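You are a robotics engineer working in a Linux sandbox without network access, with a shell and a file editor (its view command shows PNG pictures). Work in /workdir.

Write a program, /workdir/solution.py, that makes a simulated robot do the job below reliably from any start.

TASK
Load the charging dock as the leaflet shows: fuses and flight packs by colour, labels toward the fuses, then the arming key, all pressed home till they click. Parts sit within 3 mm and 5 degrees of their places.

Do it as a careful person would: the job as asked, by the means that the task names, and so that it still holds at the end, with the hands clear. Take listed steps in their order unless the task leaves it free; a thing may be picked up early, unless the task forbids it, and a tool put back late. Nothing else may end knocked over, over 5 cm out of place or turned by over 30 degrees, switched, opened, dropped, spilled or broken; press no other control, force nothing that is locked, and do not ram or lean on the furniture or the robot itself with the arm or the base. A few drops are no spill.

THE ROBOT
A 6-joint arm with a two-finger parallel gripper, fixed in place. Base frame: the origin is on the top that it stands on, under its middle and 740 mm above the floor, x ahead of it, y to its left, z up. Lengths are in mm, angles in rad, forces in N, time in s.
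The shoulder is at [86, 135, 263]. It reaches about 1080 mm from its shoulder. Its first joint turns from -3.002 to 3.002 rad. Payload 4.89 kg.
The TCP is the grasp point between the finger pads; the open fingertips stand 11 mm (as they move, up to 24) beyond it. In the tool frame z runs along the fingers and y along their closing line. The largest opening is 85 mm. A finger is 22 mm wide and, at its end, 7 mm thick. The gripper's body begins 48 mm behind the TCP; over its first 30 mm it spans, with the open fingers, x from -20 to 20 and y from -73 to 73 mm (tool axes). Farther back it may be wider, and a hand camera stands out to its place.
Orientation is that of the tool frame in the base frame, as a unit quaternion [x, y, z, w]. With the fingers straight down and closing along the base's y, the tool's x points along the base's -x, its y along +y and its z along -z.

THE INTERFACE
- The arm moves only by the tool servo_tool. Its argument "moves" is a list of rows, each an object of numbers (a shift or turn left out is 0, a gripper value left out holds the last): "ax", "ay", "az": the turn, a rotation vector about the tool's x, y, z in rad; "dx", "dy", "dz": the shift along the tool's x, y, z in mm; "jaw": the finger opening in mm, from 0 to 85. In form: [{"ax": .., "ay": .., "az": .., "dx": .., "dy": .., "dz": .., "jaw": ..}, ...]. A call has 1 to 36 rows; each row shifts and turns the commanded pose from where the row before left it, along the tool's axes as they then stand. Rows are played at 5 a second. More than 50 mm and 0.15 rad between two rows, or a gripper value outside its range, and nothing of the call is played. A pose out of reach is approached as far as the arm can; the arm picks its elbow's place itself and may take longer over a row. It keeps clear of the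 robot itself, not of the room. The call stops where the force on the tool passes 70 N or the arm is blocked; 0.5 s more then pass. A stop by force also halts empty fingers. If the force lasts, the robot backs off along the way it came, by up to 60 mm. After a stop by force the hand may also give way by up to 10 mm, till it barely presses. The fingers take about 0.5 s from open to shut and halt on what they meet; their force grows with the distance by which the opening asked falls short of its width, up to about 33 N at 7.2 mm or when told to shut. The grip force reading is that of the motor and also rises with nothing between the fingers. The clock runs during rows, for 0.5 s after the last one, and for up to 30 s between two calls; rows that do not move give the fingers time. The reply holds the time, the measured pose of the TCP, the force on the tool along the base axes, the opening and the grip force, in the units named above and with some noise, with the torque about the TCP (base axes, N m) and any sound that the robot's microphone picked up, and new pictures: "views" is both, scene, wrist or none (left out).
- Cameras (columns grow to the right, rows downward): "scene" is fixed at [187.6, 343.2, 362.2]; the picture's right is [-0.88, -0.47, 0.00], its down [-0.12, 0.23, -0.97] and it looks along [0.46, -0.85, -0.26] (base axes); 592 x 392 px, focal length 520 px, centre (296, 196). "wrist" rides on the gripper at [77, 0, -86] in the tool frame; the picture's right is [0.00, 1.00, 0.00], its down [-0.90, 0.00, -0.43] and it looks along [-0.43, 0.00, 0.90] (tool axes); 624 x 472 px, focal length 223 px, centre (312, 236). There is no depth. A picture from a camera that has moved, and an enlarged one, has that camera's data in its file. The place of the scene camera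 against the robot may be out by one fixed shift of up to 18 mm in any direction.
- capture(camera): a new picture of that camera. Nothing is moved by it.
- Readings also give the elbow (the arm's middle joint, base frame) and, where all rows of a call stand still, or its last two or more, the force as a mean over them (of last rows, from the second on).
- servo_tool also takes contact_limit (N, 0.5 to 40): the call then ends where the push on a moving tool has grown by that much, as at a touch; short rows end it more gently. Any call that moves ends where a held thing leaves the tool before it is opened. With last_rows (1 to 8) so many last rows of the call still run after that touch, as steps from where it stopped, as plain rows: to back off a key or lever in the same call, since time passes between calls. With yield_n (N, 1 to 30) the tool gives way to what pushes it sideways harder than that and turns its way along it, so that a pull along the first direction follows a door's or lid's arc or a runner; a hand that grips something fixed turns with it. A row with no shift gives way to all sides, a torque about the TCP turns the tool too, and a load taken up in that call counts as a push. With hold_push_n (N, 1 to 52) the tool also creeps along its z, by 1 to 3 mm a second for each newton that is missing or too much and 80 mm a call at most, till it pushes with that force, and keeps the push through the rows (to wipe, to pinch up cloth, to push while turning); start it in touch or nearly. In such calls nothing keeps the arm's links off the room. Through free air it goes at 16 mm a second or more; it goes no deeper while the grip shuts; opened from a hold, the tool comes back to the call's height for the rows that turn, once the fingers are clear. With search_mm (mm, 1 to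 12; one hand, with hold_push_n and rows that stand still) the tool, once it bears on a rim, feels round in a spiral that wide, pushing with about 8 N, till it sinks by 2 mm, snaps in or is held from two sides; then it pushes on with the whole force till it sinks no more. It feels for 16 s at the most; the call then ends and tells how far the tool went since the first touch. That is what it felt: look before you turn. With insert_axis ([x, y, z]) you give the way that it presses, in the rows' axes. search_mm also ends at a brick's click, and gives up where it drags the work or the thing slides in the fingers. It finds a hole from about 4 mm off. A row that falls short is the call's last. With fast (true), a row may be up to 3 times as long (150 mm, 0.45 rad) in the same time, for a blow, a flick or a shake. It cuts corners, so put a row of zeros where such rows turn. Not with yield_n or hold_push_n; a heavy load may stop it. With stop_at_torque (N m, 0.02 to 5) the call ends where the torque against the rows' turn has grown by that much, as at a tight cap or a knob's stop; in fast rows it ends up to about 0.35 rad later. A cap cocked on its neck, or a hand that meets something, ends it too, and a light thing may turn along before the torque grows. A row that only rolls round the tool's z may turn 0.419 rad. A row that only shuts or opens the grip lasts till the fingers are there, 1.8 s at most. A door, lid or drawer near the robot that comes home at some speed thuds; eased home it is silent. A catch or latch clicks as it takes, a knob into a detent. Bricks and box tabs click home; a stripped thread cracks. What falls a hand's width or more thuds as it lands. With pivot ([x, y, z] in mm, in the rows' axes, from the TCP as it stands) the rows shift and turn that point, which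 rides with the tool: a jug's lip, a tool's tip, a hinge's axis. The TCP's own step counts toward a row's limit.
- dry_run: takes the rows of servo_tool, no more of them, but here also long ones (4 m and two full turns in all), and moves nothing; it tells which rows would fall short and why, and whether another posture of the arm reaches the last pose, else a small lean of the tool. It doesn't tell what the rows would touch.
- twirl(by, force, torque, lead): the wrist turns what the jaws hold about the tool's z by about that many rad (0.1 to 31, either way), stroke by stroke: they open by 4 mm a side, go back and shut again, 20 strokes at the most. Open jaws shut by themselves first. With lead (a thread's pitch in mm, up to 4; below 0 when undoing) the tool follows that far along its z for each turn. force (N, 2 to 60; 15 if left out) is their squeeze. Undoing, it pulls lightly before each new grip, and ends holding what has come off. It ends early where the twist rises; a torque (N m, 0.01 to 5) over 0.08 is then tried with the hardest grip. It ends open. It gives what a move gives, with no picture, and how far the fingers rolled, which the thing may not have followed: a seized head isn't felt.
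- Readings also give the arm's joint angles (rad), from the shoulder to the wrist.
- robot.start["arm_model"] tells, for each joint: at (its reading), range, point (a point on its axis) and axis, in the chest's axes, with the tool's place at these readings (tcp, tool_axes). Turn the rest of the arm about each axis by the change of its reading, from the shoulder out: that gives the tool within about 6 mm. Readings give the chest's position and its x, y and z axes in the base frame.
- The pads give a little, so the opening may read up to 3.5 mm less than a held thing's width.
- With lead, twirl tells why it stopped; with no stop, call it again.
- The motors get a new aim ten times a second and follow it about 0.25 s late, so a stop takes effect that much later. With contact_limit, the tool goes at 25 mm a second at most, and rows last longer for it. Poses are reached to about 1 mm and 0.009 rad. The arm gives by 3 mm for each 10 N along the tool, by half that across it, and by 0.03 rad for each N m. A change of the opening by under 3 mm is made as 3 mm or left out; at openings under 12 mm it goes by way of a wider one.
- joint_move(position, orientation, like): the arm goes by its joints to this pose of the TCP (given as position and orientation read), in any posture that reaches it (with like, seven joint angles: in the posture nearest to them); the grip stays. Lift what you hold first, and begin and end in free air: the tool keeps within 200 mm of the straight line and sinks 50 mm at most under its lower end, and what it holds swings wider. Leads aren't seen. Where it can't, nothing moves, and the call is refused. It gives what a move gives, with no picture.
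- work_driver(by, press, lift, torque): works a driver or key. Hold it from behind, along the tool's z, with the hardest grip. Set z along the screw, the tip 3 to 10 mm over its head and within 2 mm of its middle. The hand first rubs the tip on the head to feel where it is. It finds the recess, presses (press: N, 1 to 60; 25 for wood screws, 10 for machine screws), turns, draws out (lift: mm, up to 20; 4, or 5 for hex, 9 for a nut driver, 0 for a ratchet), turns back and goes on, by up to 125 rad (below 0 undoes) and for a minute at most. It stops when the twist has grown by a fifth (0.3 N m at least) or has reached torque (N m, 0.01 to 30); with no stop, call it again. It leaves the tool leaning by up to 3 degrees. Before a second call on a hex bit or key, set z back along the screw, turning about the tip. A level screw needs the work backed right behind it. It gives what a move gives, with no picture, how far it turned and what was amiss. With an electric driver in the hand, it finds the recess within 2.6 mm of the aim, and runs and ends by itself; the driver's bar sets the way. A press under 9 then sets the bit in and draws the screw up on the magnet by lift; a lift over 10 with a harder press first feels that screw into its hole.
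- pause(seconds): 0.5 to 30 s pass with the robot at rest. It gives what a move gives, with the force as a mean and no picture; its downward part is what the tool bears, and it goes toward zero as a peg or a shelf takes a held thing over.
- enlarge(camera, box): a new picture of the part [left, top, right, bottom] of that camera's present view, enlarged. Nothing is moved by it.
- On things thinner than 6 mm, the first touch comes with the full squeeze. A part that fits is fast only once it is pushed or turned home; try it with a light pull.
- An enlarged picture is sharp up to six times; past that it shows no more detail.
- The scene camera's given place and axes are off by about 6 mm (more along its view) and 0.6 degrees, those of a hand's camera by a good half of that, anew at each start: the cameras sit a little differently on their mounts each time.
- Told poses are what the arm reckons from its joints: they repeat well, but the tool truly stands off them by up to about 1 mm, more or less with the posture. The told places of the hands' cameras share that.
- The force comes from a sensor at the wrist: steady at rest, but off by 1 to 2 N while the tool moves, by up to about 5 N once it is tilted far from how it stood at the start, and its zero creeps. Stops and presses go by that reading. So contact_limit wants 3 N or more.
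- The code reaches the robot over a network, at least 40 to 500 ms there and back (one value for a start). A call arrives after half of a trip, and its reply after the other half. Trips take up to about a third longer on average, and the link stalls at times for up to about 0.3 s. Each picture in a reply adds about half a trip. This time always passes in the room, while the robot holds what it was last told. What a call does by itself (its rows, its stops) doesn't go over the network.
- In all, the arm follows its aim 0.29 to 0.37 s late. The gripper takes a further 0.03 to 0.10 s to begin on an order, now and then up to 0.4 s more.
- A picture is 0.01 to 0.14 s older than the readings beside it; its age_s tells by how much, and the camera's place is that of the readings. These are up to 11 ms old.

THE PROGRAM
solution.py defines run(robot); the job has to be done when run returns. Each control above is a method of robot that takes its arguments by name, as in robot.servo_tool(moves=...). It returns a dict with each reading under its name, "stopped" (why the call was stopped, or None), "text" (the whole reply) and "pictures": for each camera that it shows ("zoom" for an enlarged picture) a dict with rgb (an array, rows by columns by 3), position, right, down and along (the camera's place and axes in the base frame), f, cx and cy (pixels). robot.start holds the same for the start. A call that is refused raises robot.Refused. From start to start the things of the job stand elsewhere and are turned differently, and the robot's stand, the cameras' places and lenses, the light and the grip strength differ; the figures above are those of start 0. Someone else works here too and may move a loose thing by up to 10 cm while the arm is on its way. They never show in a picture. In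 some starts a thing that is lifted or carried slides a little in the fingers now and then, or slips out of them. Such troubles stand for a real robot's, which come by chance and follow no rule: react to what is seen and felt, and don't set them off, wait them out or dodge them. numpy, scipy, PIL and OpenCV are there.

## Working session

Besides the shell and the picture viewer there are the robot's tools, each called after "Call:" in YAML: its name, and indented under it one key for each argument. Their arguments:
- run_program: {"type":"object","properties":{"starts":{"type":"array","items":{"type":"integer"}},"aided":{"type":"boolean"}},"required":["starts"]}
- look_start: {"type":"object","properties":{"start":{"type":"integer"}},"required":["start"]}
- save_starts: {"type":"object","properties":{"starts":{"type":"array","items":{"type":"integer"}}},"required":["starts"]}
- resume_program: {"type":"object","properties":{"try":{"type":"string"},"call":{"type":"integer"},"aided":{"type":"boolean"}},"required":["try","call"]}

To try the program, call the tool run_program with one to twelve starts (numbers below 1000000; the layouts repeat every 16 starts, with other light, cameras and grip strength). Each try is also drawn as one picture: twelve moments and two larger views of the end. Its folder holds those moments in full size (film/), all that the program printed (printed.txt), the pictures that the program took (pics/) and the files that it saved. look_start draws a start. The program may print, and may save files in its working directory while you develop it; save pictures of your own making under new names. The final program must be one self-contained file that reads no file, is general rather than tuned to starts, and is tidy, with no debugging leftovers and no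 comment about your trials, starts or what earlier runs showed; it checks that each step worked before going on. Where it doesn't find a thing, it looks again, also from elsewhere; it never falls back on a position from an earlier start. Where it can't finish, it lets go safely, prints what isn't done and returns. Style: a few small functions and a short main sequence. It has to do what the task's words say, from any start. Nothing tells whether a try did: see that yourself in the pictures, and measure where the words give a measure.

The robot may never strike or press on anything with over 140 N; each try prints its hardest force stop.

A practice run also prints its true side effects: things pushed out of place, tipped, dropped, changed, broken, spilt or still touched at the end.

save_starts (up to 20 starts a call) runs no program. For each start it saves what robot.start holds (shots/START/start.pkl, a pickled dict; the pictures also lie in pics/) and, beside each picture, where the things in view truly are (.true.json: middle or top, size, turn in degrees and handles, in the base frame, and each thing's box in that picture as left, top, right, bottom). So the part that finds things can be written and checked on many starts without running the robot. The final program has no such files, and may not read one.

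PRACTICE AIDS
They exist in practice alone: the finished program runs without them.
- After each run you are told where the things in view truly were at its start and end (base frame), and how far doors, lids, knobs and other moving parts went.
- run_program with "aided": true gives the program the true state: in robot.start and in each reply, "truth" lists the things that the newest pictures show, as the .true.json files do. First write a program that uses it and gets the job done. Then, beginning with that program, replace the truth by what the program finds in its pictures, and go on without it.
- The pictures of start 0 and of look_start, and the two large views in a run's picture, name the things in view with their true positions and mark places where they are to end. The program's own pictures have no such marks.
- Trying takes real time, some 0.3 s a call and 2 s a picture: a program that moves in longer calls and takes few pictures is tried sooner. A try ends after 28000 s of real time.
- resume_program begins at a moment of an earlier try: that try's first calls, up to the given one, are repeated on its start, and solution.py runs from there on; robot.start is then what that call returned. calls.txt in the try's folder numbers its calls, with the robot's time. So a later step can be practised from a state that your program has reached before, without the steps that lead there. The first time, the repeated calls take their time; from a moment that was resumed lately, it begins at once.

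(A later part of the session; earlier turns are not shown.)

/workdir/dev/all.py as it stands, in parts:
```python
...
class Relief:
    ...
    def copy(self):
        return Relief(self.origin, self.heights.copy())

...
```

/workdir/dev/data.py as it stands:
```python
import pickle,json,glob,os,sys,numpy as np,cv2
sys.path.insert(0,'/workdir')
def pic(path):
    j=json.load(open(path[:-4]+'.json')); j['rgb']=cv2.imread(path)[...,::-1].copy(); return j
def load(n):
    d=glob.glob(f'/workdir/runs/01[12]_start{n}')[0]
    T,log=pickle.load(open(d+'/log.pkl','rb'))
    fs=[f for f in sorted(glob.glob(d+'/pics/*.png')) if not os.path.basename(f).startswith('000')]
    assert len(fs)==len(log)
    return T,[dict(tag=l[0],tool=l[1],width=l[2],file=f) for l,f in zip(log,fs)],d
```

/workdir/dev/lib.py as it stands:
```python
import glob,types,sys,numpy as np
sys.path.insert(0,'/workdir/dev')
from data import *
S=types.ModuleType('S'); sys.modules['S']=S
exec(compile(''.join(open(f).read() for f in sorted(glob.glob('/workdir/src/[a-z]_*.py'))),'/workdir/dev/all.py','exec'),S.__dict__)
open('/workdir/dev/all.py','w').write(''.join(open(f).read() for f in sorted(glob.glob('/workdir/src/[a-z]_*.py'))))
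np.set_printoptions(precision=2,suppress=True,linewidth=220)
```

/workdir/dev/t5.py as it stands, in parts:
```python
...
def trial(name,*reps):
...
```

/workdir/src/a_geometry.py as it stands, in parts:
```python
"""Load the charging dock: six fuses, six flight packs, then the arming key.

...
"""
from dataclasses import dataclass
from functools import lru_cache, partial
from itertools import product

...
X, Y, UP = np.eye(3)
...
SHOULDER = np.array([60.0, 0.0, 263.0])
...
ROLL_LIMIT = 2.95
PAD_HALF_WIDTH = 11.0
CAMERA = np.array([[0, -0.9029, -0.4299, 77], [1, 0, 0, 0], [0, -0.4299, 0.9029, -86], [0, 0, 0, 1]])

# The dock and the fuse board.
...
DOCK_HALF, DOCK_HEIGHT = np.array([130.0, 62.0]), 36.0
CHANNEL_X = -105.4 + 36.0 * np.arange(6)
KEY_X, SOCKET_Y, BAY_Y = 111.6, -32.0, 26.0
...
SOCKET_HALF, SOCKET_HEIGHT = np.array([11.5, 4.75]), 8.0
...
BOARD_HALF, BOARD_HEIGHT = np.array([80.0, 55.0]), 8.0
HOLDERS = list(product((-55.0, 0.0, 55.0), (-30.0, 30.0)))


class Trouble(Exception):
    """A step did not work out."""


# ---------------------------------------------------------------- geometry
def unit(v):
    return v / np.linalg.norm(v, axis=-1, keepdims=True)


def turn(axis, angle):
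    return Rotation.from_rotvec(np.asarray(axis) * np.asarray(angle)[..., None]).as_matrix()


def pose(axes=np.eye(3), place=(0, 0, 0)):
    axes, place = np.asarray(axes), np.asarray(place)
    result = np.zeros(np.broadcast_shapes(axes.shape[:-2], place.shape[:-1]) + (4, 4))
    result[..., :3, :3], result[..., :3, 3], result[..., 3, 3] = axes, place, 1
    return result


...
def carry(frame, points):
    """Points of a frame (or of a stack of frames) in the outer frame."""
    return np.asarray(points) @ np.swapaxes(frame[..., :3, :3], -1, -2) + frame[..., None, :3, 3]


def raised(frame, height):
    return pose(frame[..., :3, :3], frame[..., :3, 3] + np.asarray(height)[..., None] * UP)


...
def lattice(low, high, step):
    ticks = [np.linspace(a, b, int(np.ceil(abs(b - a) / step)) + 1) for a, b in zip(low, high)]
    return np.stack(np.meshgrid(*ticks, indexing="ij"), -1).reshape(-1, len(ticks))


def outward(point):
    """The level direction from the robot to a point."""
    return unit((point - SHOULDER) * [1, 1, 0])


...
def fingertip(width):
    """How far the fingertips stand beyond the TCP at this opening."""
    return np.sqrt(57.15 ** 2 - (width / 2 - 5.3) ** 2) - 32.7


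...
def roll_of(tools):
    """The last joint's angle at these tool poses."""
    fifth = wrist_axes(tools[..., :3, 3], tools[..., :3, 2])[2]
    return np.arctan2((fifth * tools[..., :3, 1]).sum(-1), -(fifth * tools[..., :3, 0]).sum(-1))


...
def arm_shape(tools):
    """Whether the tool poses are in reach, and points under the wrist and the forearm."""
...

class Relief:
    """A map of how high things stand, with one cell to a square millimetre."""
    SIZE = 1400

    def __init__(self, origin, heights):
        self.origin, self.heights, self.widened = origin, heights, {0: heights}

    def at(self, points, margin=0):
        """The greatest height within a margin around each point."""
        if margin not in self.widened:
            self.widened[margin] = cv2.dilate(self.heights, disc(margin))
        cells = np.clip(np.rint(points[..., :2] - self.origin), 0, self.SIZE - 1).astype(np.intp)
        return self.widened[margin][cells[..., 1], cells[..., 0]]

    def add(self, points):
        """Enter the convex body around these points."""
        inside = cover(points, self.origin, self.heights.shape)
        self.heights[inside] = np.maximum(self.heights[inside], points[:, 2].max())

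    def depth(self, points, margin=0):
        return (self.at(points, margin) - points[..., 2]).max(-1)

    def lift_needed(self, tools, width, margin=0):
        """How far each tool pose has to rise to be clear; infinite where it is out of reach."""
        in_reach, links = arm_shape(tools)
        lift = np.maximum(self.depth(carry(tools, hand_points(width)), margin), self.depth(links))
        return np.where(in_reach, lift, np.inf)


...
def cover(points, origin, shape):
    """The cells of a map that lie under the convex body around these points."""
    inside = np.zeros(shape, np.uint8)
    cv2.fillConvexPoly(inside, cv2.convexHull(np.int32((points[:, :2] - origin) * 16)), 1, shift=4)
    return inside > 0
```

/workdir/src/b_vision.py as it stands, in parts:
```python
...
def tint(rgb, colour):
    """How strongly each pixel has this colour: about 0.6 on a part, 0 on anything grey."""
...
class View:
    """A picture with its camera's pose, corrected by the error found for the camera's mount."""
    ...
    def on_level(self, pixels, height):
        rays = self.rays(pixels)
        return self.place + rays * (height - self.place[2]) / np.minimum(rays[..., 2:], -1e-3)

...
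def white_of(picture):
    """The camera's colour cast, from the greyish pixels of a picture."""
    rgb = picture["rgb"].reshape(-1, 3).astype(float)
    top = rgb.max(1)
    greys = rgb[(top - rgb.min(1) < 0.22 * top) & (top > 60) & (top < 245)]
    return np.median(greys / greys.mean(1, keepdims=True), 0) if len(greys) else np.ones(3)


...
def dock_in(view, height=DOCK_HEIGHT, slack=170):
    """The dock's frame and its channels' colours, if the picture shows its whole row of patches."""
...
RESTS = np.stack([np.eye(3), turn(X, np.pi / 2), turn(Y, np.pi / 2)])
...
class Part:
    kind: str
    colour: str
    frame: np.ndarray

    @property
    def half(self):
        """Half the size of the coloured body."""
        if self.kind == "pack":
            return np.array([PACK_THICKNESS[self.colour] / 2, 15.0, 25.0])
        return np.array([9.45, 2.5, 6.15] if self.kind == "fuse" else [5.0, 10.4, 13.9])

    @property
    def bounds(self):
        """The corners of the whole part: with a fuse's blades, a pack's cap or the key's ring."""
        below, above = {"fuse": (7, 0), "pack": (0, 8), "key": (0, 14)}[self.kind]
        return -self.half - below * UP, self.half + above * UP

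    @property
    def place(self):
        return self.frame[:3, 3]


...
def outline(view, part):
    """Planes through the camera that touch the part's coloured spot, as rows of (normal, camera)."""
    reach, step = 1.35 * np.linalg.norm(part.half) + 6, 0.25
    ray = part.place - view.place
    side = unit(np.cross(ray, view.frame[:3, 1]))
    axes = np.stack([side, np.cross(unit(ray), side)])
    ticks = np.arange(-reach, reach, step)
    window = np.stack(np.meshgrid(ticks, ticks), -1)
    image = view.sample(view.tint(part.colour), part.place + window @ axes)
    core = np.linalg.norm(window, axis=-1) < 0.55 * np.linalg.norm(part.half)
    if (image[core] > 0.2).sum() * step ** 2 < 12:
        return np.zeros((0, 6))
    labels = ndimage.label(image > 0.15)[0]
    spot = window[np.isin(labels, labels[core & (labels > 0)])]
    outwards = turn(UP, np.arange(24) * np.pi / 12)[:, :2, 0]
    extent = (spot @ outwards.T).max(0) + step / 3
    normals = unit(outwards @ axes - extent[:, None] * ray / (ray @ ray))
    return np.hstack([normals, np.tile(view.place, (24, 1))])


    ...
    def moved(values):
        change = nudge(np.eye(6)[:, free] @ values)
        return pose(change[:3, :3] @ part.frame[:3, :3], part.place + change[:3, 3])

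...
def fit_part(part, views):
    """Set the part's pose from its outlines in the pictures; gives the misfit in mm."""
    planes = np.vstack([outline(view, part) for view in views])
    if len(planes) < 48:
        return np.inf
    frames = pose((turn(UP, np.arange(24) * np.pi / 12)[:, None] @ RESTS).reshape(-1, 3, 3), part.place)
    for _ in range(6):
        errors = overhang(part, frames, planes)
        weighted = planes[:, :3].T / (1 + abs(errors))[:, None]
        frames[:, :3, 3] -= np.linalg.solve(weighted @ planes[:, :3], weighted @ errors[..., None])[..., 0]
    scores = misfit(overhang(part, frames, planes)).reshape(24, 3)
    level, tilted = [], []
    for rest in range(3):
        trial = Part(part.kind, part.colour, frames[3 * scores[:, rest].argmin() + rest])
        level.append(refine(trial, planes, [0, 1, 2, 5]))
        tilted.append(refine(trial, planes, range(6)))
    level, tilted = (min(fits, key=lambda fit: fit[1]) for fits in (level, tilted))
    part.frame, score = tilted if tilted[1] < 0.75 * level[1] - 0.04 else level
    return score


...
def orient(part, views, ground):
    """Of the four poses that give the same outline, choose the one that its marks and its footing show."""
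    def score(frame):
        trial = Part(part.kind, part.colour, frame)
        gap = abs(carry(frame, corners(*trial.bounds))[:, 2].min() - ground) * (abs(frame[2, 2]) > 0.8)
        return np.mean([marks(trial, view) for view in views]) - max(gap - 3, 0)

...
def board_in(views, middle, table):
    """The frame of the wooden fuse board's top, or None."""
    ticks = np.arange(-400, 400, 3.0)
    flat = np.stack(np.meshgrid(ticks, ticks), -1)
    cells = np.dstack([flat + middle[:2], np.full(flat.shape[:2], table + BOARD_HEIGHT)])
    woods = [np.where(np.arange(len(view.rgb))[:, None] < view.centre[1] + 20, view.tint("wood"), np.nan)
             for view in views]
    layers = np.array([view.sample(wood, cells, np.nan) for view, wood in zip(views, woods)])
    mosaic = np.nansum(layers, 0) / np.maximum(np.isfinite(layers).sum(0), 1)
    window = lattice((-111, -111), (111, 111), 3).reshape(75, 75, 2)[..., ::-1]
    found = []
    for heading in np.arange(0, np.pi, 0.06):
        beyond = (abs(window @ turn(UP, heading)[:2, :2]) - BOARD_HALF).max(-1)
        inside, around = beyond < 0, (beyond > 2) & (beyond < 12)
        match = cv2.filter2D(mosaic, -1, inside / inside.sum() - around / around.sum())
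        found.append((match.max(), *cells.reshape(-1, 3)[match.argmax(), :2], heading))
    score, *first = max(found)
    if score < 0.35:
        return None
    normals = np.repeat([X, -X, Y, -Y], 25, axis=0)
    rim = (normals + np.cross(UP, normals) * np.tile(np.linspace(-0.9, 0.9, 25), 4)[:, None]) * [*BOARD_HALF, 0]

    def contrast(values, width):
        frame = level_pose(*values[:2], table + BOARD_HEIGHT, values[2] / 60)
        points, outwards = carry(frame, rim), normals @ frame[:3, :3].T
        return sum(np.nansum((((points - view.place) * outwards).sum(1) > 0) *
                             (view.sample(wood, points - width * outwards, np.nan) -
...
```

View /workdir/v/a.png

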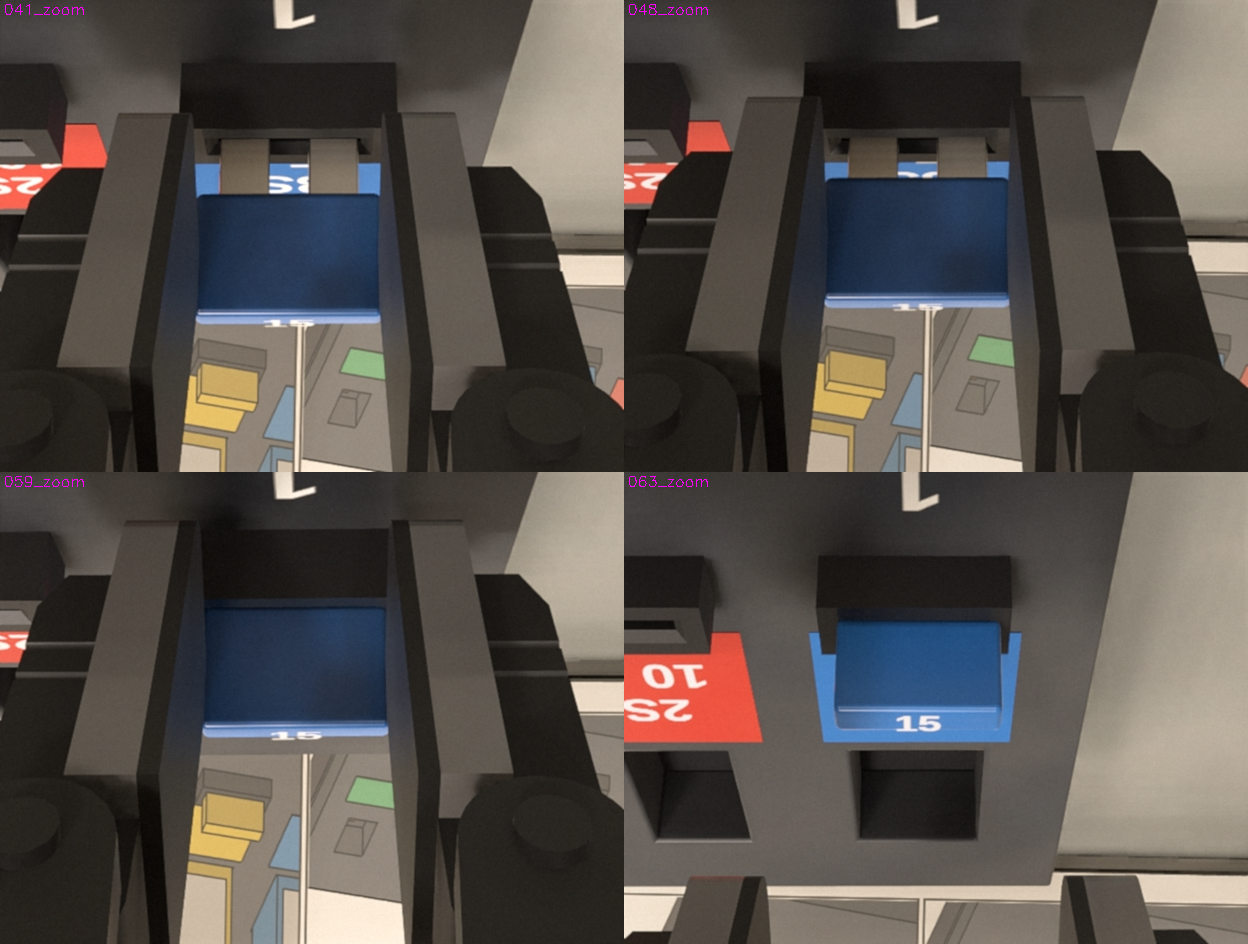

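View /workdir/v/over.png

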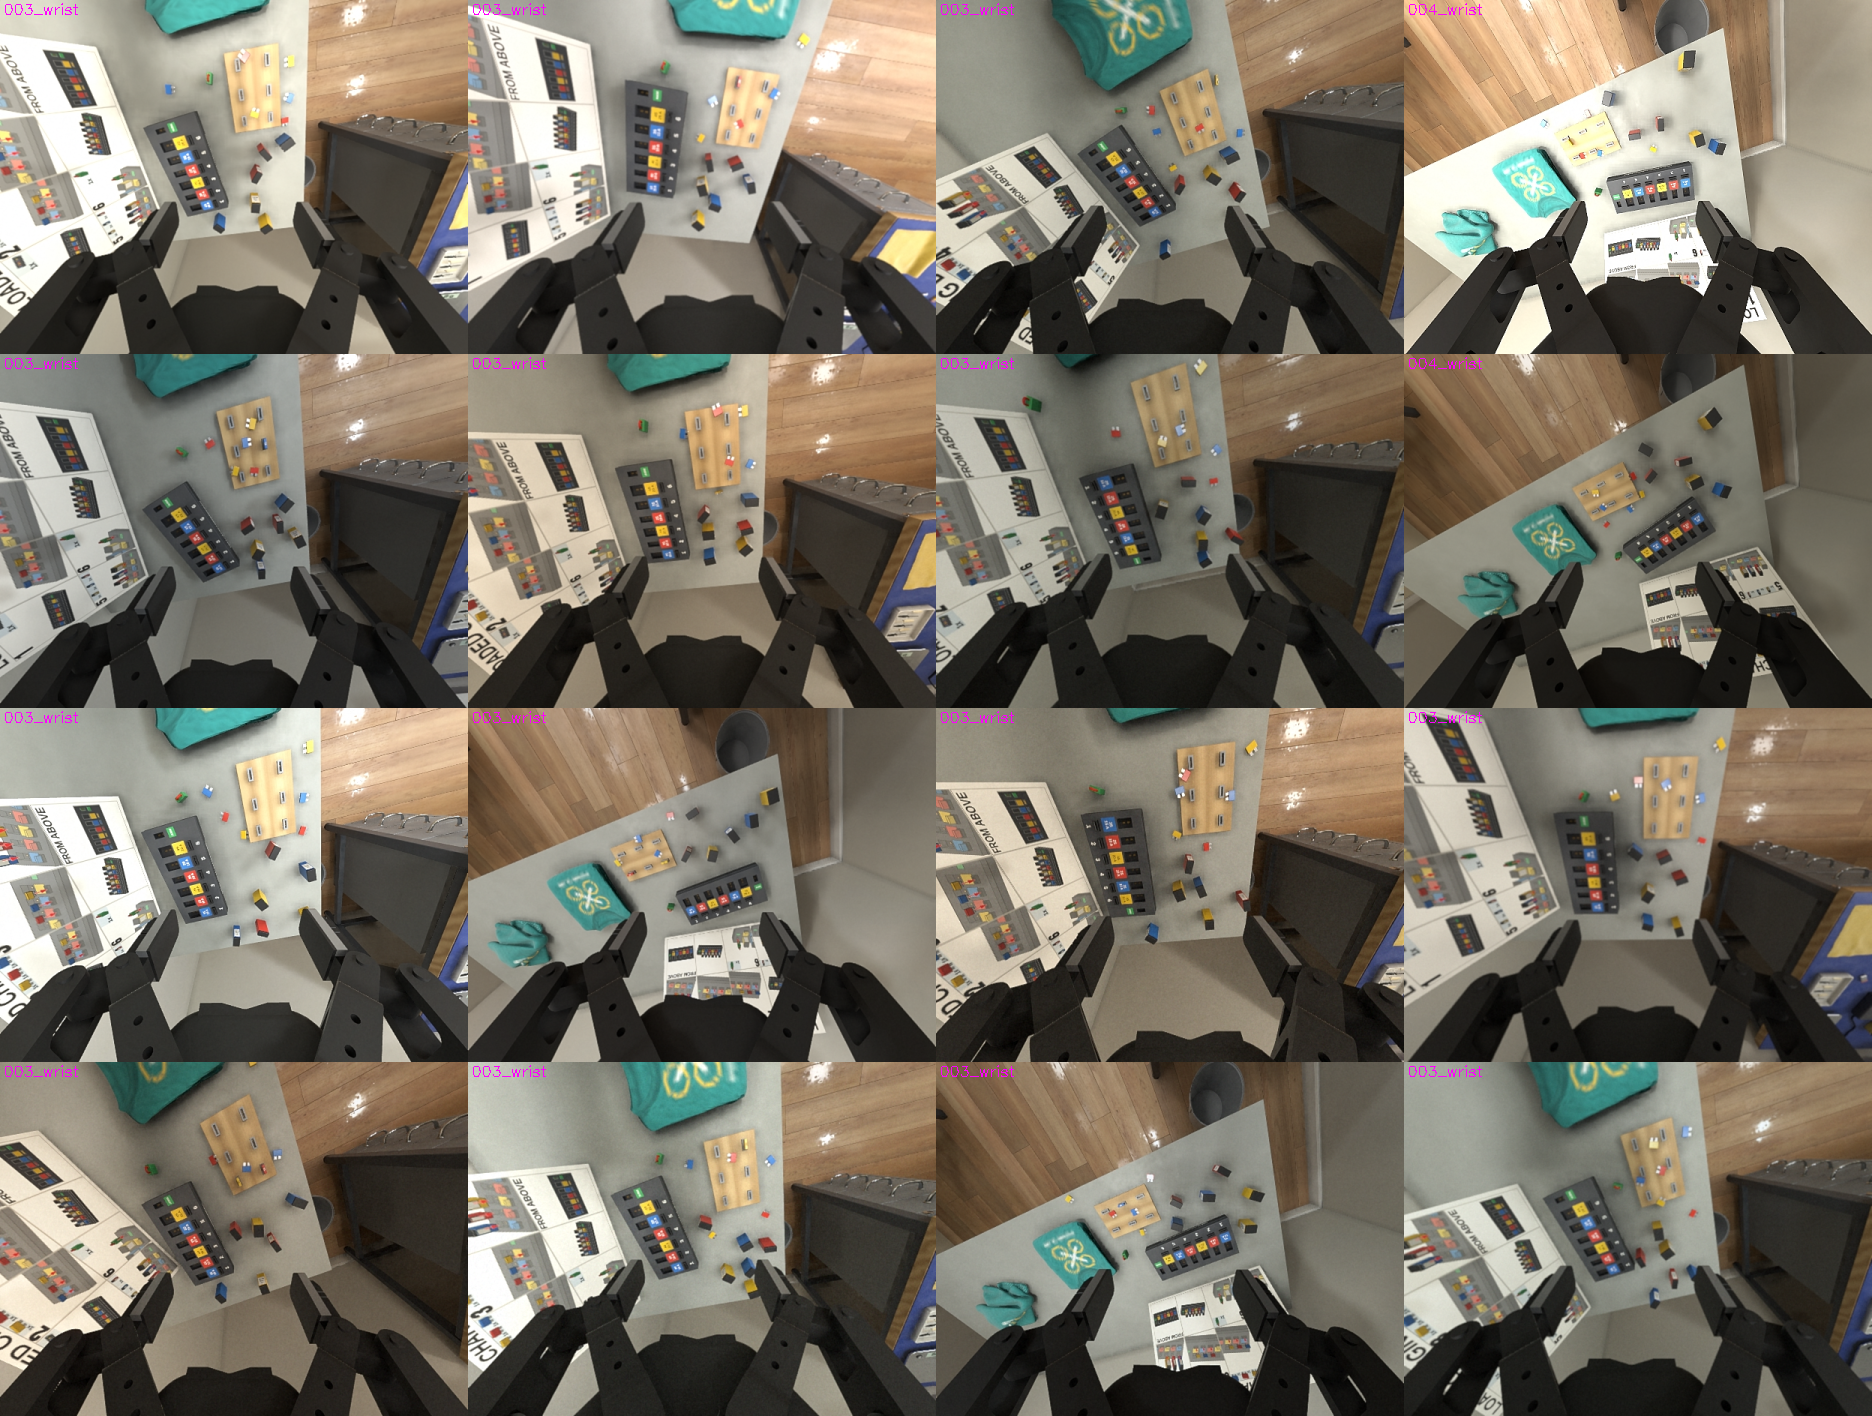

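```bash
cd /workdir && cat > dev/t8.py <<'E'
from lib import *
cal=pickle.load(open('/workdir/dev/cal.pkl','rb')); boards=pickle.load(open('/workdir/dev/boards.pkl','rb'))
for n in range(16,32):
    T,L,d=load(n); w,dock,mount=cal[n]
    parts=[t for t in T if t['name'].split()[-1] in('fuse','pack','key')]
    mid=np.mean([t['centre'] for t in parts],0)
    front=np.sign((mid-dock[:3,3])@dock[:3,1])
    out=''
    for p in (pic(d+'/pics/000_scene.png'),pic(f'/workdir/shots/{n-16}/pics/000_scene.png')):
        v=S.View(p,S.white_of(p))
        px=np.argwhere(v.tint('red')>.4)[:,::-1]
        P=v.on_level(px,0); P=P[np.linalg.norm(P[:,:2],axis=1)<1500]
        h=np.median(P,0); out+=f'{len(P)} {h[:2].round()} {(h-dock[:3,3])@dock[:3,:2]*front} |'
    print(n,dock[:3,3].round(),'board',((boards[n][:3,3]-dock[:3,3])@dock[:3,:2]*front).round(),'robot',((S.SHOULDER-dock[:3,3])@dock[:3,:2]*front).round(),out, p['position'])
E
python3 dev/t8.py
```

```text
16 [ 464. -521.   36.] board [-130.  197.] robot [-640.  158.] 791 [ 580. -434.] [ 37.22 139.93] |716 [ 626. -450.] [ 83.09 154.84] | [187.6, 343.2, 362.2]
17 [ 557. -359.   35.] board [-113.  195.] robot [-599. -129.] 739 [ 612. -263.] [-33.89 105.49] |911 [ 728. -373.] [125.27 117.73] | [395.2, 608.2, 324.1]
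18 [ 682. -218.   36.] board [-56. 218.] robot [-586.  303.] 1119 [740. -40.] [ 81.74 167.84] |1155 [ 716. -113.] [48.13 99.09] | [1426.5, 293.4, 520.9]
19 [1016. -187.  -26.] board [-148.  186.] robot [ 35. 974.] 769 [ 811. -115.] [ 39.4  213.83] |681 [ 810. -191.] [-36.27 202.53] | [479.9, -938.9, 302.4]
20 [ 821. -142.   36.] board [-118.  224.] robot [-691.  350.] 900 [778. -22.] [ -8.4  127.66] |604 [842. -53.] [45.12 79.75] | [167.8, 483.7, 456.5]
21 [728. -70.  35.] board [-133.  160.] robot [-668.   73.] 574 [820. 108.] [ 92.21 178.27] |532 [805. 100.] [ 77.3  169.56] | [76.8, 668.6, 435.0]
22 [ 780. -175.   36.] board [-190.  160.] robot [-725.  155.] 881 [682. -22.] [-102.98  149.82] |1174 [706.   5.] [-79.14 178.08] | [1438.4, -57.4, 506.0]
23 [1009. -202.  -24.] board [-57. 217.] robot [409. 880.] 956 [ 785. -212.] [ 40.14 220.47] |483 [ 800. -249.] [  0.64 214.93] | [430.1, -997.4, 432.8]
24 [ 719. -127.   35.] board [-117.  222.] robot [-655.  148.] 484 [806.  19.] [ 91.77 143.74] |641 [918. -19.] [202.8  101.46] | [16.1, 425.2, 394.1]
25 [1000. -129.  -25.] board [-167.  198.] robot [171. 933.] 972 [ 768. -216.] [-76.42 235.3 ] |1196 [ 803. -227.] [-88.86 200.85] | [408.7, -773.3, 450.7]
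26 [788. -62.  36.] board [-146.  199.] robot [-729.   48.] 1341 [798. 137.] [  6.63 199.63] |1392 [804. 127.] [ 12.1  190.06] | [1283.0, 679.5, 438.8]
27 [ 528. -451.   35.] board [-148.  185.] robot [-650.  -13.] 899 [ 624. -304.] [-36.46 171.64] |1064 [ 676. -414.] [ 77.22 130.76] | [423.2, 507.1, 307.3]
28 [ 298. -591.   36.] board [-143.  190.] robot [-597.  220.] 581 [ 381. -521.] [  4.35 108.18] |549 [ 436. -520.] [ 40.7  149.75] | [1178.6, -715.3, 462.6]
29 [ 693. -122.   36.] board [-76. 222.] robot [-617.  188.] 1171 [766.  -6.] [ 84.56 107.6 ] |953 [759. -11.] [ 76.72 104.19] | [-52.8, 496.9, 494.5]
30 [ 987. -175.  -25.] board [-124.  181.] robot [209. 919.] 485 [ 792. -182.] [  0.58 194.94] |266 [ 789. -216.] [-33.43 198.68] | [237.9, -783.4, 482.9]
31 [ 804. -202.   35.] board [-97. 199.] robot [-729.  252.] 1205 [ 947. -106.] [149.38  86.62] |1170 [938. -96.] [140.45  96.64] | [1391.7, 555.8, 464.2]
```

```bash
cd /workdir && python3 - <<'E'
import re
p='src/a_geometry.py'; s=open(p).read()
s=s.replace("from dataclasses import dataclass\n","from dataclasses import dataclass, field, replace\n").replace("from itertools import product","from itertools import islice, product")
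s=s.replace("PAD_HALF_WIDTH = 11.0\n","PAD_HALF_WIDTH = 11.0\nGIVE = 0.15\n")
s=s.replace("HOLDERS = list(product((-55.0, 0.0, 55.0), (-30.0, 30.0)))\n","""HOLDERS = list(product((-55.0, 0.0, 55.0), (-30.0, 30.0)))
DEPTH = {"fuse": 7.0, "pack": 22.0, "key": 15.0}
PUSH = {"fuse": 20.0, "pack": 32.0, "key": 32.0}

# Heights over the table that clear all parts, and the leaflet too.
AIRSPACE, SKY = 75.0, 300.0
""")
s=s.replace('''    def add(self, points):''','''    def above(self, height):
        """The same map with nothing lower than a height."""
        return Relief(self.origin, np.maximum(self.heights, np.float32(height)))

    def add(self, points):''')
s=s.replace('''class Relief:
    """A map of how high things stand, with one cell to a square millimetre."""
    SIZE = 1400
''','''class Relief:
    """A map of how high things stand, with one cell to a square millimetre."""
    SIZE = 1400

    @classmethod
    def level(cls, height):
        return cls(np.zeros(2), np.full((cls.SIZE, cls.SIZE), height, np.float32))
''')
open(p,'w').write(s)
p='src/b_vision.py'; s=open(p).read()
s=s.replace('''    frame: np.ndarray

    @property
    def half''','''    frame: np.ndarray
    planes: np.ndarray = field(default_factory=lambda: np.zeros((0, 6)))

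    @property
    def half''')
s=s.replace('''    @property
    def place(self):
        return self.frame[:3, 3]
''','''    @property
    def place(self):
        return self.frame[:3, 3]

    @property
    def corners(self):
        return carry(self.frame, corners(*self.bounds))

    @property
    def span(self):
        """The width of a window that shows the whole part, even if it lies a little off."""
        return 2.7 * np.linalg.norm(self.half) + 12
''')
s=s.replace("reach, step = 1.35 * np.linalg.norm(part.half) + 6, 0.25","reach, step = part.span / 2, 0.25")
s=s.replace('''    planes = np.vstack([outline(view, part) for view in views])
    if len(planes) < 48:''','''    planes = part.planes = np.vstack([outline(view, part) for view in views])
    if len(planes) < 48:''')
s=s.replace("gap = abs(carry(frame, corners(*trial.bounds))[:, 2].min() - ground)","gap = abs(trial.corners[:, 2].min() - ground)")
open(p,'w').write(s)
E
cat > src/d_plan.py <<'E'


# ---------------------------------------------------------------- the bench and what stands on it

@dataclass(eq=False)
class Slot:
    """A place in the dock, and whether its part has been pressed home."""
    kind: str
    channel: int
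    colour: str
    filled: bool = False

    def part(self, dock):
        """The part as it is to sit."""
        part = Part(self.kind, self.colour, dock)
        x = KEY_X if self.kind == "key" else CHANNEL_X[self.channel]
        y, rim = (SOCKET_Y, SOCKET_HEIGHT) if self.kind == "fuse" else (BAY_Y, 0)
        return replace(part, frame=dock @ pose(place=[x, y, rim - DEPTH[self.kind] - part.bounds[0][2]]))

    def __str__(self):
        return "the arming key" if self.kind == "key" else f"the {self.colour} {self.kind} of channel {self.channel + 1}"


class Bench:
    """What is known of the table: the dock, the fuse board, the loose parts and the room between them."""

    def __init__(self, dock, colours, board):
        self.dock, self.board, self.loose, self.stands = dock, board, [], np.zeros((0, 3))
        self.table = dock[2, 3] - DOCK_HEIGHT
        self.front = dock[:3, 1] * np.sign((board - dock)[:3, 3] @ dock[:3, 1])
        self.middle = dock[:3, 3].copy()
        self.origin = self.middle[:2] - Relief.SIZE / 2
        self.slots = [Slot(kind, i, colour) for kind in ("fuse", "pack") for i, colour in enumerate(colours)]
        self.slots.append(Slot("key", 6, "green"))

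    def spot(self, along, ahead):
        """A point on the table, by its distances along the dock and in front of it."""
        flat = self.middle + along * np.cross(self.front, UP) + ahead * self.front
        return np.array([*flat[:2], self.table])

    def seated(self):
        return [slot.part(self.dock) for slot in self.slots if slot.filled]

    def fixtures(self):
        """The corners of the tops of the dock, the board and their sockets."""
        def block(frame, middle, half, top):
            return carry(frame, corners([*np.subtract(middle, half), top], [*np.add(middle, half), top]))

        return [block(self.dock, (0, 0), DOCK_HALF, 0), block(self.board, (0, 0), BOARD_HALF, 0),
                *(block(self.dock, (x, SOCKET_Y), SOCKET_HALF, SOCKET_HEIGHT) for x in CHANNEL_X),
                *(block(self.board, middle, SOCKET_HALF, SOCKET_HEIGHT) for middle in HOLDERS)]

    def ground_under(self, point):
        """The height of the dock's top, the board's or the table's, whichever lies under a point."""
        for frame, half in ((self.dock, DOCK_HALF), (self.board, BOARD_HALF)):
            if (abs((point - frame[:3, 3]) @ frame[:3, :2]) < half).all():
                return frame[2, 3]
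        return self.table

    def floor(self):
        """The cells that are known to be table: those between the things that stand or stood on it."""
        return cover(np.vstack([self.stands, *self.fixtures()]), self.origin, (Relief.SIZE, Relief.SIZE))

    def surroundings(self):
        """The heights to allow for around the known things: clutter near by, the leaflet behind, walls beyond."""
        ticks = np.arange(Relief.SIZE, dtype=np.float32) - Relief.SIZE / 2
        x, y = ticks[None, :], ticks[:, None]
        away = cv2.distanceTransform(np.uint8(~self.floor()), cv2.DIST_L2, 5)
        leaflet = 2 * (-x * self.front[0] - y * self.front[1] - DOCK_HALF[1] - 3)
        for stand in self.stands[(self.stands - self.middle) @ self.front < 0] - self.middle:
            leaflet = np.minimum(leaflet, 2 * (np.hypot(x - stand[0], y - stand[1]) - 45))
        walls = 2 * (away - 220) * (x * outward(self.middle)[0] + y * outward(self.middle)[1] > 0)
        return np.maximum(np.clip(2 * (away - 45), 0, 55), np.minimum(np.maximum(leaflet, walls), SKY))

    def relief(self, without=None):
        relief = Relief(self.origin, np.float32(self.table + self.surroundings()))
        for body in self.fixtures() + [part.corners for part in self.loose + self.seated() if part is not without]:
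            relief.add(body)
        return relief

    def airspace(self):
        """The heights to travel over, which still hold if a part has been moved."""
        return self.relief().above(self.table + AIRSPACE)


# ---------------------------------------------------------------- choosing grasps

@dataclass
class Grasps:
    """Tool poses in a part's frame, with the part's width, the opening to come with, and what each costs."""
    tools: np.ndarray
    widths: np.ndarray
    openings: np.ndarray
    costs: np.ndarray

    def __getitem__(self, which):
        return Grasps(self.tools[which], self.widths[which], self.openings[which], self.costs[which])

    def best(self, count):
        order = np.argsort(self.costs)[:count]
        return self[order[np.isfinite(self.costs[order])]]


@dataclass
class Move:
    """A part, its grasp, and the frame to bring it to: its seat, or else a resting place on the table."""
    cost: float
    part: Part = None
    grasp: Grasps = None
    frame: np.ndarray = None
    home: bool = False


def pad_area(part, axis, tools, width):
    """The share of the part's gripped side that lies under the pad, for tool poses in the part's frame."""
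    low, high = part.bounds if part.kind == "pack" else (-part.half, part.half)
    share = (lattice((0, 0), (13, 13), 1) + 0.5) / 14
    face = np.insert(share, axis, 0.5, axis=1) * (high - low) + low
    x, _, z = np.moveaxis((face - tools[:, None, :3, 3]) @ tools[:, :3, :3], -1, 0)
    return ((abs(x) < PAD_HALF_WIDTH) & (z < fingertip(width))).mean(1)


def grips_across(part, closing, width):
    """Tool poses that close along this direction, at all leans, offsets and depths."""
    depths = {"fuse": (9.5, 7), "pack": (26, 20), "key": (24, 20)}[part.kind]
    lean, offset, depth = np.array(list(product(np.radians(np.arange(-60, 61, 5)), np.arange(-14, 15, 2), depths))).T
    level = unit(np.cross(UP, closing))
    upward = np.cross(closing, level)
    middle = part.corners.mean(0)
    height = ((part.corners - middle) @ upward).max() - depth + PAD_HALF_WIDTH * abs(np.sin(lean))
    along = turn(closing, lean) @ -upward
    tips = middle + offset[:, None] * level + height[:, None] * upward
    axes = np.stack([np.cross(closing, along), np.broadcast_to(closing, along.shape), along], -1)
    return pose(axes, tips - fingertip(width) * along), upward


def grasps_of(part, relief):
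    """The ways to take the part where it lies."""
    found = []
    for axis, sign, play in product(range(3), (1, -1), (8, 4)):
        closing, width = sign * part.frame[:3, axis], np.ptp(part.bounds, axis=0)[axis]
        if abs(closing[2]) > 0.75:
            continue
        tools, upward = grips_across(part, closing, width)
        opening = max(width + play, 14)
        lift = np.maximum(relief.lift_needed(tools, opening, 1), relief.lift_needed(tools, width, 1)) + 0.4
        tools[:, :3, 3] += np.clip(lift, 0, 99)[:, None] * upward / upward[2]
        local = np.linalg.inv(part.frame) @ tools
        area, by_ends = pad_area(part, axis, local, width), axis == 2
        good = (area > (0.45 if by_ends else 0.16)) & arm_shape(raised(tools, 100))[0]
        tools, local, area = tools[good], local[good], area[good]
        tight = relief.lift_needed(tools, opening, 4) > 0
        costs = 1 / area + 3 * tight + (play < 8) + 4 * by_ends + 2 * (1 + tools[:, 2, 2]) + 0.1 * abs(roll_of(tools))
        costs[relief.lift_needed(tools, opening, 1) > 0] = np.inf
        found.append((local, np.full(len(local), width), np.full(len(local), opening), costs))
    return Grasps(*map(np.concatenate, zip(*found))).best(None)


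def twins(part, frames):
    """The frames, and for a part that looks the same from behind, their half turns too."""
    halves = [0.0] if part.kind == "pack" else [0.0, np.pi]
    return (frames[..., None, :, :] @ pose(turn(UP, np.array(halves)))).reshape(-1, 4, 4)


def lifts_at(grasps, frames, relief, margin):
    """For each frame and grasp, how far the hand is from being clear, be it shut or just open."""
    lifts = np.zeros((len(frames), len(grasps.costs)))
    for width in set(grasps.widths):
        tools = frames[:, None] @ grasps.tools[grasps.widths == width]
        lift = np.maximum(relief.lift_needed(tools, max(width + 5, 14), margin), relief.lift_needed(tools, width, margin))
        lifts[:, grasps.widths == width] = np.where(arm_shape(raised(tools, 100))[0], lift, np.inf)
    return lifts


def into_seat(grasps, seat, relief):
    """The grasps that can press a part into its seat, with what each then costs, and the seat's frame for each."""
    frames = twins(seat, seat.frame)
    grasps = grasps[grasps.tools[:, 2, 2] < -0.7]
    costs = grasps.costs + 8 * (1 + grasps.tools[:, 2, 2]) + 0.1 * abs(roll_of(frames[:, None] @ grasps.tools))
    costs += lifts_at(grasps, frames, relief, 3) > 0
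    costs[lifts_at(grasps, frames, relief, 0) > -1.5] = np.inf
    return replace(grasps, costs=costs.min(0)), frames[costs.argmin(0)]


def rests(part, place):
    """The frames in which the part stays put at a place on the table: a fuse lies flat, the others stand."""
    axes = turn(UP, np.arange(24) * np.pi / 12) @ RESTS[int(part.kind == "fuse")]
    return pose(axes, place + part.half[1 if part.kind == "fuse" else 2] * UP)


def free_places(bench, relief, near):
    """Places on the table with room around them, the roomy and near ones first."""
    free = bench.floor() & (relief.heights < bench.table + 1)
    room = cv2.distanceTransform(np.uint8(free), cv2.DIST_L2, 5)[::16, ::16]
    cells = np.argwhere(room > 18)
    places = np.column_stack([16 * cells[:, ::-1] + bench.origin, np.full(len(cells), bench.table)])
    return places[np.argsort(np.linalg.norm(places - near, axis=1) - 12 * np.minimum(room[tuple(cells.T)], 45))]


def onto_table(part, grasps, frames, relief):
    """The best of the grasps and resting frames to set the part down with, from 3 mm at the most."""
    frames = twins(part, frames)
    drops = lifts_at(grasps, frames, relief, 4)
    costs = np.where(drops < 3, grasps.costs + np.maximum(drops, 0) + 0.1 * abs(roll_of(frames[:, None] @ grasps.tools)), np.inf)
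    if not costs.size:
        return Move(np.inf)
    frame, grasp = np.unravel_index(costs.argmin(), costs.shape)
    return Move(costs.min(), part, grasps[grasp], frames[frame])


def by_way_of_table(bench, relief, part, seat, grasps):
    """The best move to a resting place from which the part can then be taken to its seat."""
    sample = rests(part, SHOULDER * [1, 1, 0] + 500 * X + bench.table * UP)[0]
    seconds = into_seat(grasps_of(replace(part, frame=sample), Relief.level(bench.table)), seat, relief)[0]
    seconds = seconds[seconds.openings - seconds.widths > 6].best(16)
    level = abs(grasps.tools[:, :3, 1] @ sample[2, :3]) < 0.1
    leans = np.round(grasps.tools[:, :3, :3].reshape(-1, 9), 2)
    grasps = grasps[level][np.unique(leans[level], axis=0, return_index=True)[1]]
    best = Move(np.inf)
    for tried, place in enumerate(free_places(bench, relief, (part.place + seat.place) / 2)[:200]):
        if tried > 12 and best.part:
            break
        frames = rests(part, place)
        clear = lifts_at(seconds, frames, relief, 7) < 0
        onward = np.where(clear, seconds.costs, np.inf).min(1, initial=np.inf)
        if clear.any():
            move = onto_table(part, grasps, frames[onward < onward.min() + 0.4], relief)
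            best = min(best, replace(move, cost=0.5 * move.cost + onward.min() + 1.5), key=lambda m: m.cost)
    return best


def next_move(bench, slot):
    """The best move toward filling a slot."""
    seat, moves = slot.part(bench.dock), [Move(np.inf)]
    for part in bench.loose:
        if (part.kind, part.colour) == (slot.kind, slot.colour):
            relief = bench.relief(without=part)
            grasps = grasps_of(part, relief)
            direct, frames = into_seat(grasps, seat, relief)
            moves += [Move(direct.costs[i], part, direct[i], frames[i], True) for i in np.argsort(direct.costs)[:1]]
            moves.append(by_way_of_table(bench, relief, part, seat, grasps))
    best = min(moves, key=lambda move: move.cost)
    if not best.part:
        raise Trouble(f"no {slot.colour} {slot.kind} can be taken")
    return best
E
cat > dev/t9.py <<'E'
# build benches from the data set
from lib import *
import time
cal=pickle.load(open('/workdir/dev/cal.pkl','rb')); boards=pickle.load(open('/workdir/dev/boards.pkl','rb')); out={}
for n in range(16,32):
    T,L,d=load(n); w,dock,mount=cal[n]
    v=S.View(pic(L[0]['file']),S.white_of(pic(L[0]['file']))); r=S.dock_in(v); b=S.board_in([v],r[0][:3,3],r[0][2,3]-36)
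    print(n,None if b is None else (b-boards[n])[:3,3],end='; ')
    B=S.Bench(dock,r[1],boards[n]); parts=[]
    for i,t in enumerate(T):
        kind=t['name'].split()[-1]; col=t['name'].split()[0].replace('arming','green')
        if kind not in('fuse','pack','key'): continue
        zs=[S.View(pic(l['file']),w,mount) for l in L if l['tag']==('part',i)]
        if kind=='fuse':
            p=S.Part(kind,col,S.pose(place=t['centre'])); S.fit_part(p,zs); S.fit_part(p,zs); S.orient(p,zs,B.ground_under(p.place))
        else: p=S.Part(kind,col,S.pose(S.turn(S.UP,np.radians(t['yaw'])),[*t['centre'][:2],B.table+(25 if kind=='pack' else 13.9)]))
        parts.append((kind,col,p.frame))
    out[n]=(dock,r[1],boards[n],parts)
pickle.dump(out,open('/workdir/dev/worlds.pkl','wb'))
E
cat > dev/t10.py <<'E'
from lib import *
import time
W=pickle.load(open('/workdir/dev/worlds.pkl','rb'))
def d(t): return f"{np.degrees(np.arccos(-t[2,2])):.0f}"
for n in map(int,sys.argv[1:]):
    dock,cols,board,parts=W[n]; B=S.Bench(dock,cols,board); B.loose=[S.Part(*p) for p in parts]; B.stands=np.array([p.place for p in B.loose]); out=''; t0=time.time()
    for slot in B.slots:
        for k in range(3):
            try: m=S.next_move(B,slot)
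            except S.Trouble as e: out+=f' !!{e}'; break
            g=m.grasp.tools
            out+=f' {slot.kind[0]}{m.grasp.widths:.0f}/{m.grasp.openings:.0f}:{d(m.part.frame@g)}>{d(m.frame@g)}({m.cost:.1f})'+('' if m.home else '~')
            if m.home: B.loose.remove(m.part); slot.filled=True; break
            m.part.frame=m.frame
    print(n,round(time.time()-t0),out,flush=True)
E
python3 dev/t9.py; time python3 dev/t10.py 16
```

```text
16 [ 0.63  1.24 -3.06]; 17 [-3.77  3.19  2.55]; 18 [-2.58 -3.75  2.08]; 19 [113.7  458.78 -12.54]; 20 [ 5.8  -2.32  1.37]; 21 [ 0.96  3.45 -7.32]; 22 [ 0.11  0.53 -4.27]; 23 [ 2.52 -2.79 -3.1 ]; 24 [-6.89  4.02  1.95]; 25 [ 3.02  1.43 -4.97]; 26 [-5.36  7.81 11.3 ]; 27 [ 3.88 -5.39 -2.76]; 28 [-0.75 -4.28  2.44]; 29 [-2.14 -1.53 -9.09]; 30 [0.55 4.06 3.52]; 31 [-4.87 -1.92  1.33]; Traceback (most recent call last):
  File "/workdir/dev/t10.py", line 9, in <module>
    try: m=S.next_move(B,slot)
           ~~~~~~~~~~~^^^^^^^^
  File "/workdir/dev/all.py", line 920, in next_move
    grasps = grasps_of(part, relief)
  File "/workdir/dev/all.py", line 834, in grasps_of
    tight = relief.lift_needed(tools, opening, 4) > 0
            ~~~~~~~~~~~~~~~~~~^^^^^^^^^^^^^^^^^^^
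  File "/workdir/dev/all.py", line 189, in lift_needed
    in_reach, links = arm_shape(tools)
                      ~~~~~~~~~^^^^^^^
  File "/workdir/dev/all.py", line 154, in arm_shape
    return in_reach, (joints[..., None, :] + underside).reshape(span.shape + (-1, 3))
                     ~~~~~~~~~~~~~~~~~~~~~~~~~~~~~~~~~~~~~~~~~~^^^^^^^^^^^^^^^^^^^^^^
ValueError: cannot reshape array of size 0 into shape (0,newaxis,3)

real	0m1.561s
user	0m1.628s
sys	0m0.136s
```

```bash
cd /workdir && python3 - <<'E'
p='src/a_geometry.py'; s=open(p).read()
s=s.replace(".reshape(span.shape + (-1, 3))",".reshape(span.shape + (25, 3))")
open(p,'w').write(s)
p='src/b_vision.py'; s=open(p).read()
s=s.replace("inside / inside.sum() - around / around.sum())","inside / inside.sum() - 2 * around / around.sum())")
s=s.replace("    if score < 0.35:\n","    log('board score', round(score, 2))  #DBG\n    if score < 0.25:\n")
s=s.replace("ticks = np.arange(-400, 400, 3.0)","ticks = np.arange(-420, 420, 3.0)")
s=s.replace("        found.append((match.max()","        match[np.linalg.norm(flat, axis=-1) > 380] = 0\n        found.append((match.max()")
open(p,'w').write(s)
p='src/a_geometry.py'; s=open(p).read()
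s=s.replace('''class Trouble(Exception):''','''def log(*a):  #DBG
    print(*[np.round(v, 1) if isinstance(v, np.ndarray) else round(float(v), 2) if isinstance(v, (float, np.floating)) else v for v in a], file=LOG, flush=True)  #DBG
import sys; LOG = sys.stdout; np.set_printoptions(suppress=True, linewidth=200)  #DBG
class Trouble(Exception):''')
open(p,'w').write(s)
E
python3 dev/t9.py | tr '\n' ' '; time python3 dev/t10.py 16
```

```text
board score 0.8 16 [ 0.68  1.24 -3.06]; board score 0.8 17 [-3.81  3.17  2.55]; board score 0.8 18 [-2.61 -3.75  2.08]; board score 0.44 19 [113.68 459.01 -12.54]; board score 0.84 20 [ 5.8  -2.33  1.37]; board score 0.75 21 [ 0.97  3.43 -7.32]; board score 0.82 22 [ 0.14  0.51 -4.27]; board score 0.68 23 [ 2.84 -1.9  -3.1 ]; board score 0.78 24 [-6.89  4.01  1.95]; board score 0.71 25 [ 2.99  1.45 -4.97]; board score 0.76 26 [-5.37  7.76 11.3 ]; board score 0.79 27 [ 3.93 -5.36 -2.76]; board score 0.79 28 [-0.74 -4.35  2.44]; board score 0.83 29 [-2.16 -1.5  -9.09]; board score 0.71 30 [0.58 4.09 3.52]; board score 0.7 31 [-4.86 -1.97  1.33]; 16 36  f19/27:0>0(7.4)~ f19/27:60>30(5.0) f19/27:5>5(10.7)~ f19/27:60>30(5.3) f19/27:nan>nan(7.5)~ f19/27:55>35(5.5) !!no red fuse can be taken f19/27:0>0(7.5)~ f19/27:60>30(5.0) f19/27:5>5(7.7)~ f19/27:60>30(5.3) p30/38:nan>nan(2.4) p30/38:0>0(2.5) p30/38:0>0(2.5) p30/38:nan>nan(2.5) p30/38:0>0(2.6) p30/38:0>nan(2.6) k21/29:nan>0(3.0)/workdir/dev/t10.py:4: RuntimeWarning: invalid value encountered in arccos
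  def d(t): return f"{np.degrees(np.arccos(-t[2,2])):.0f}"

real	0m36.595s
user	0m35.674s
sys	0m1.108s
```

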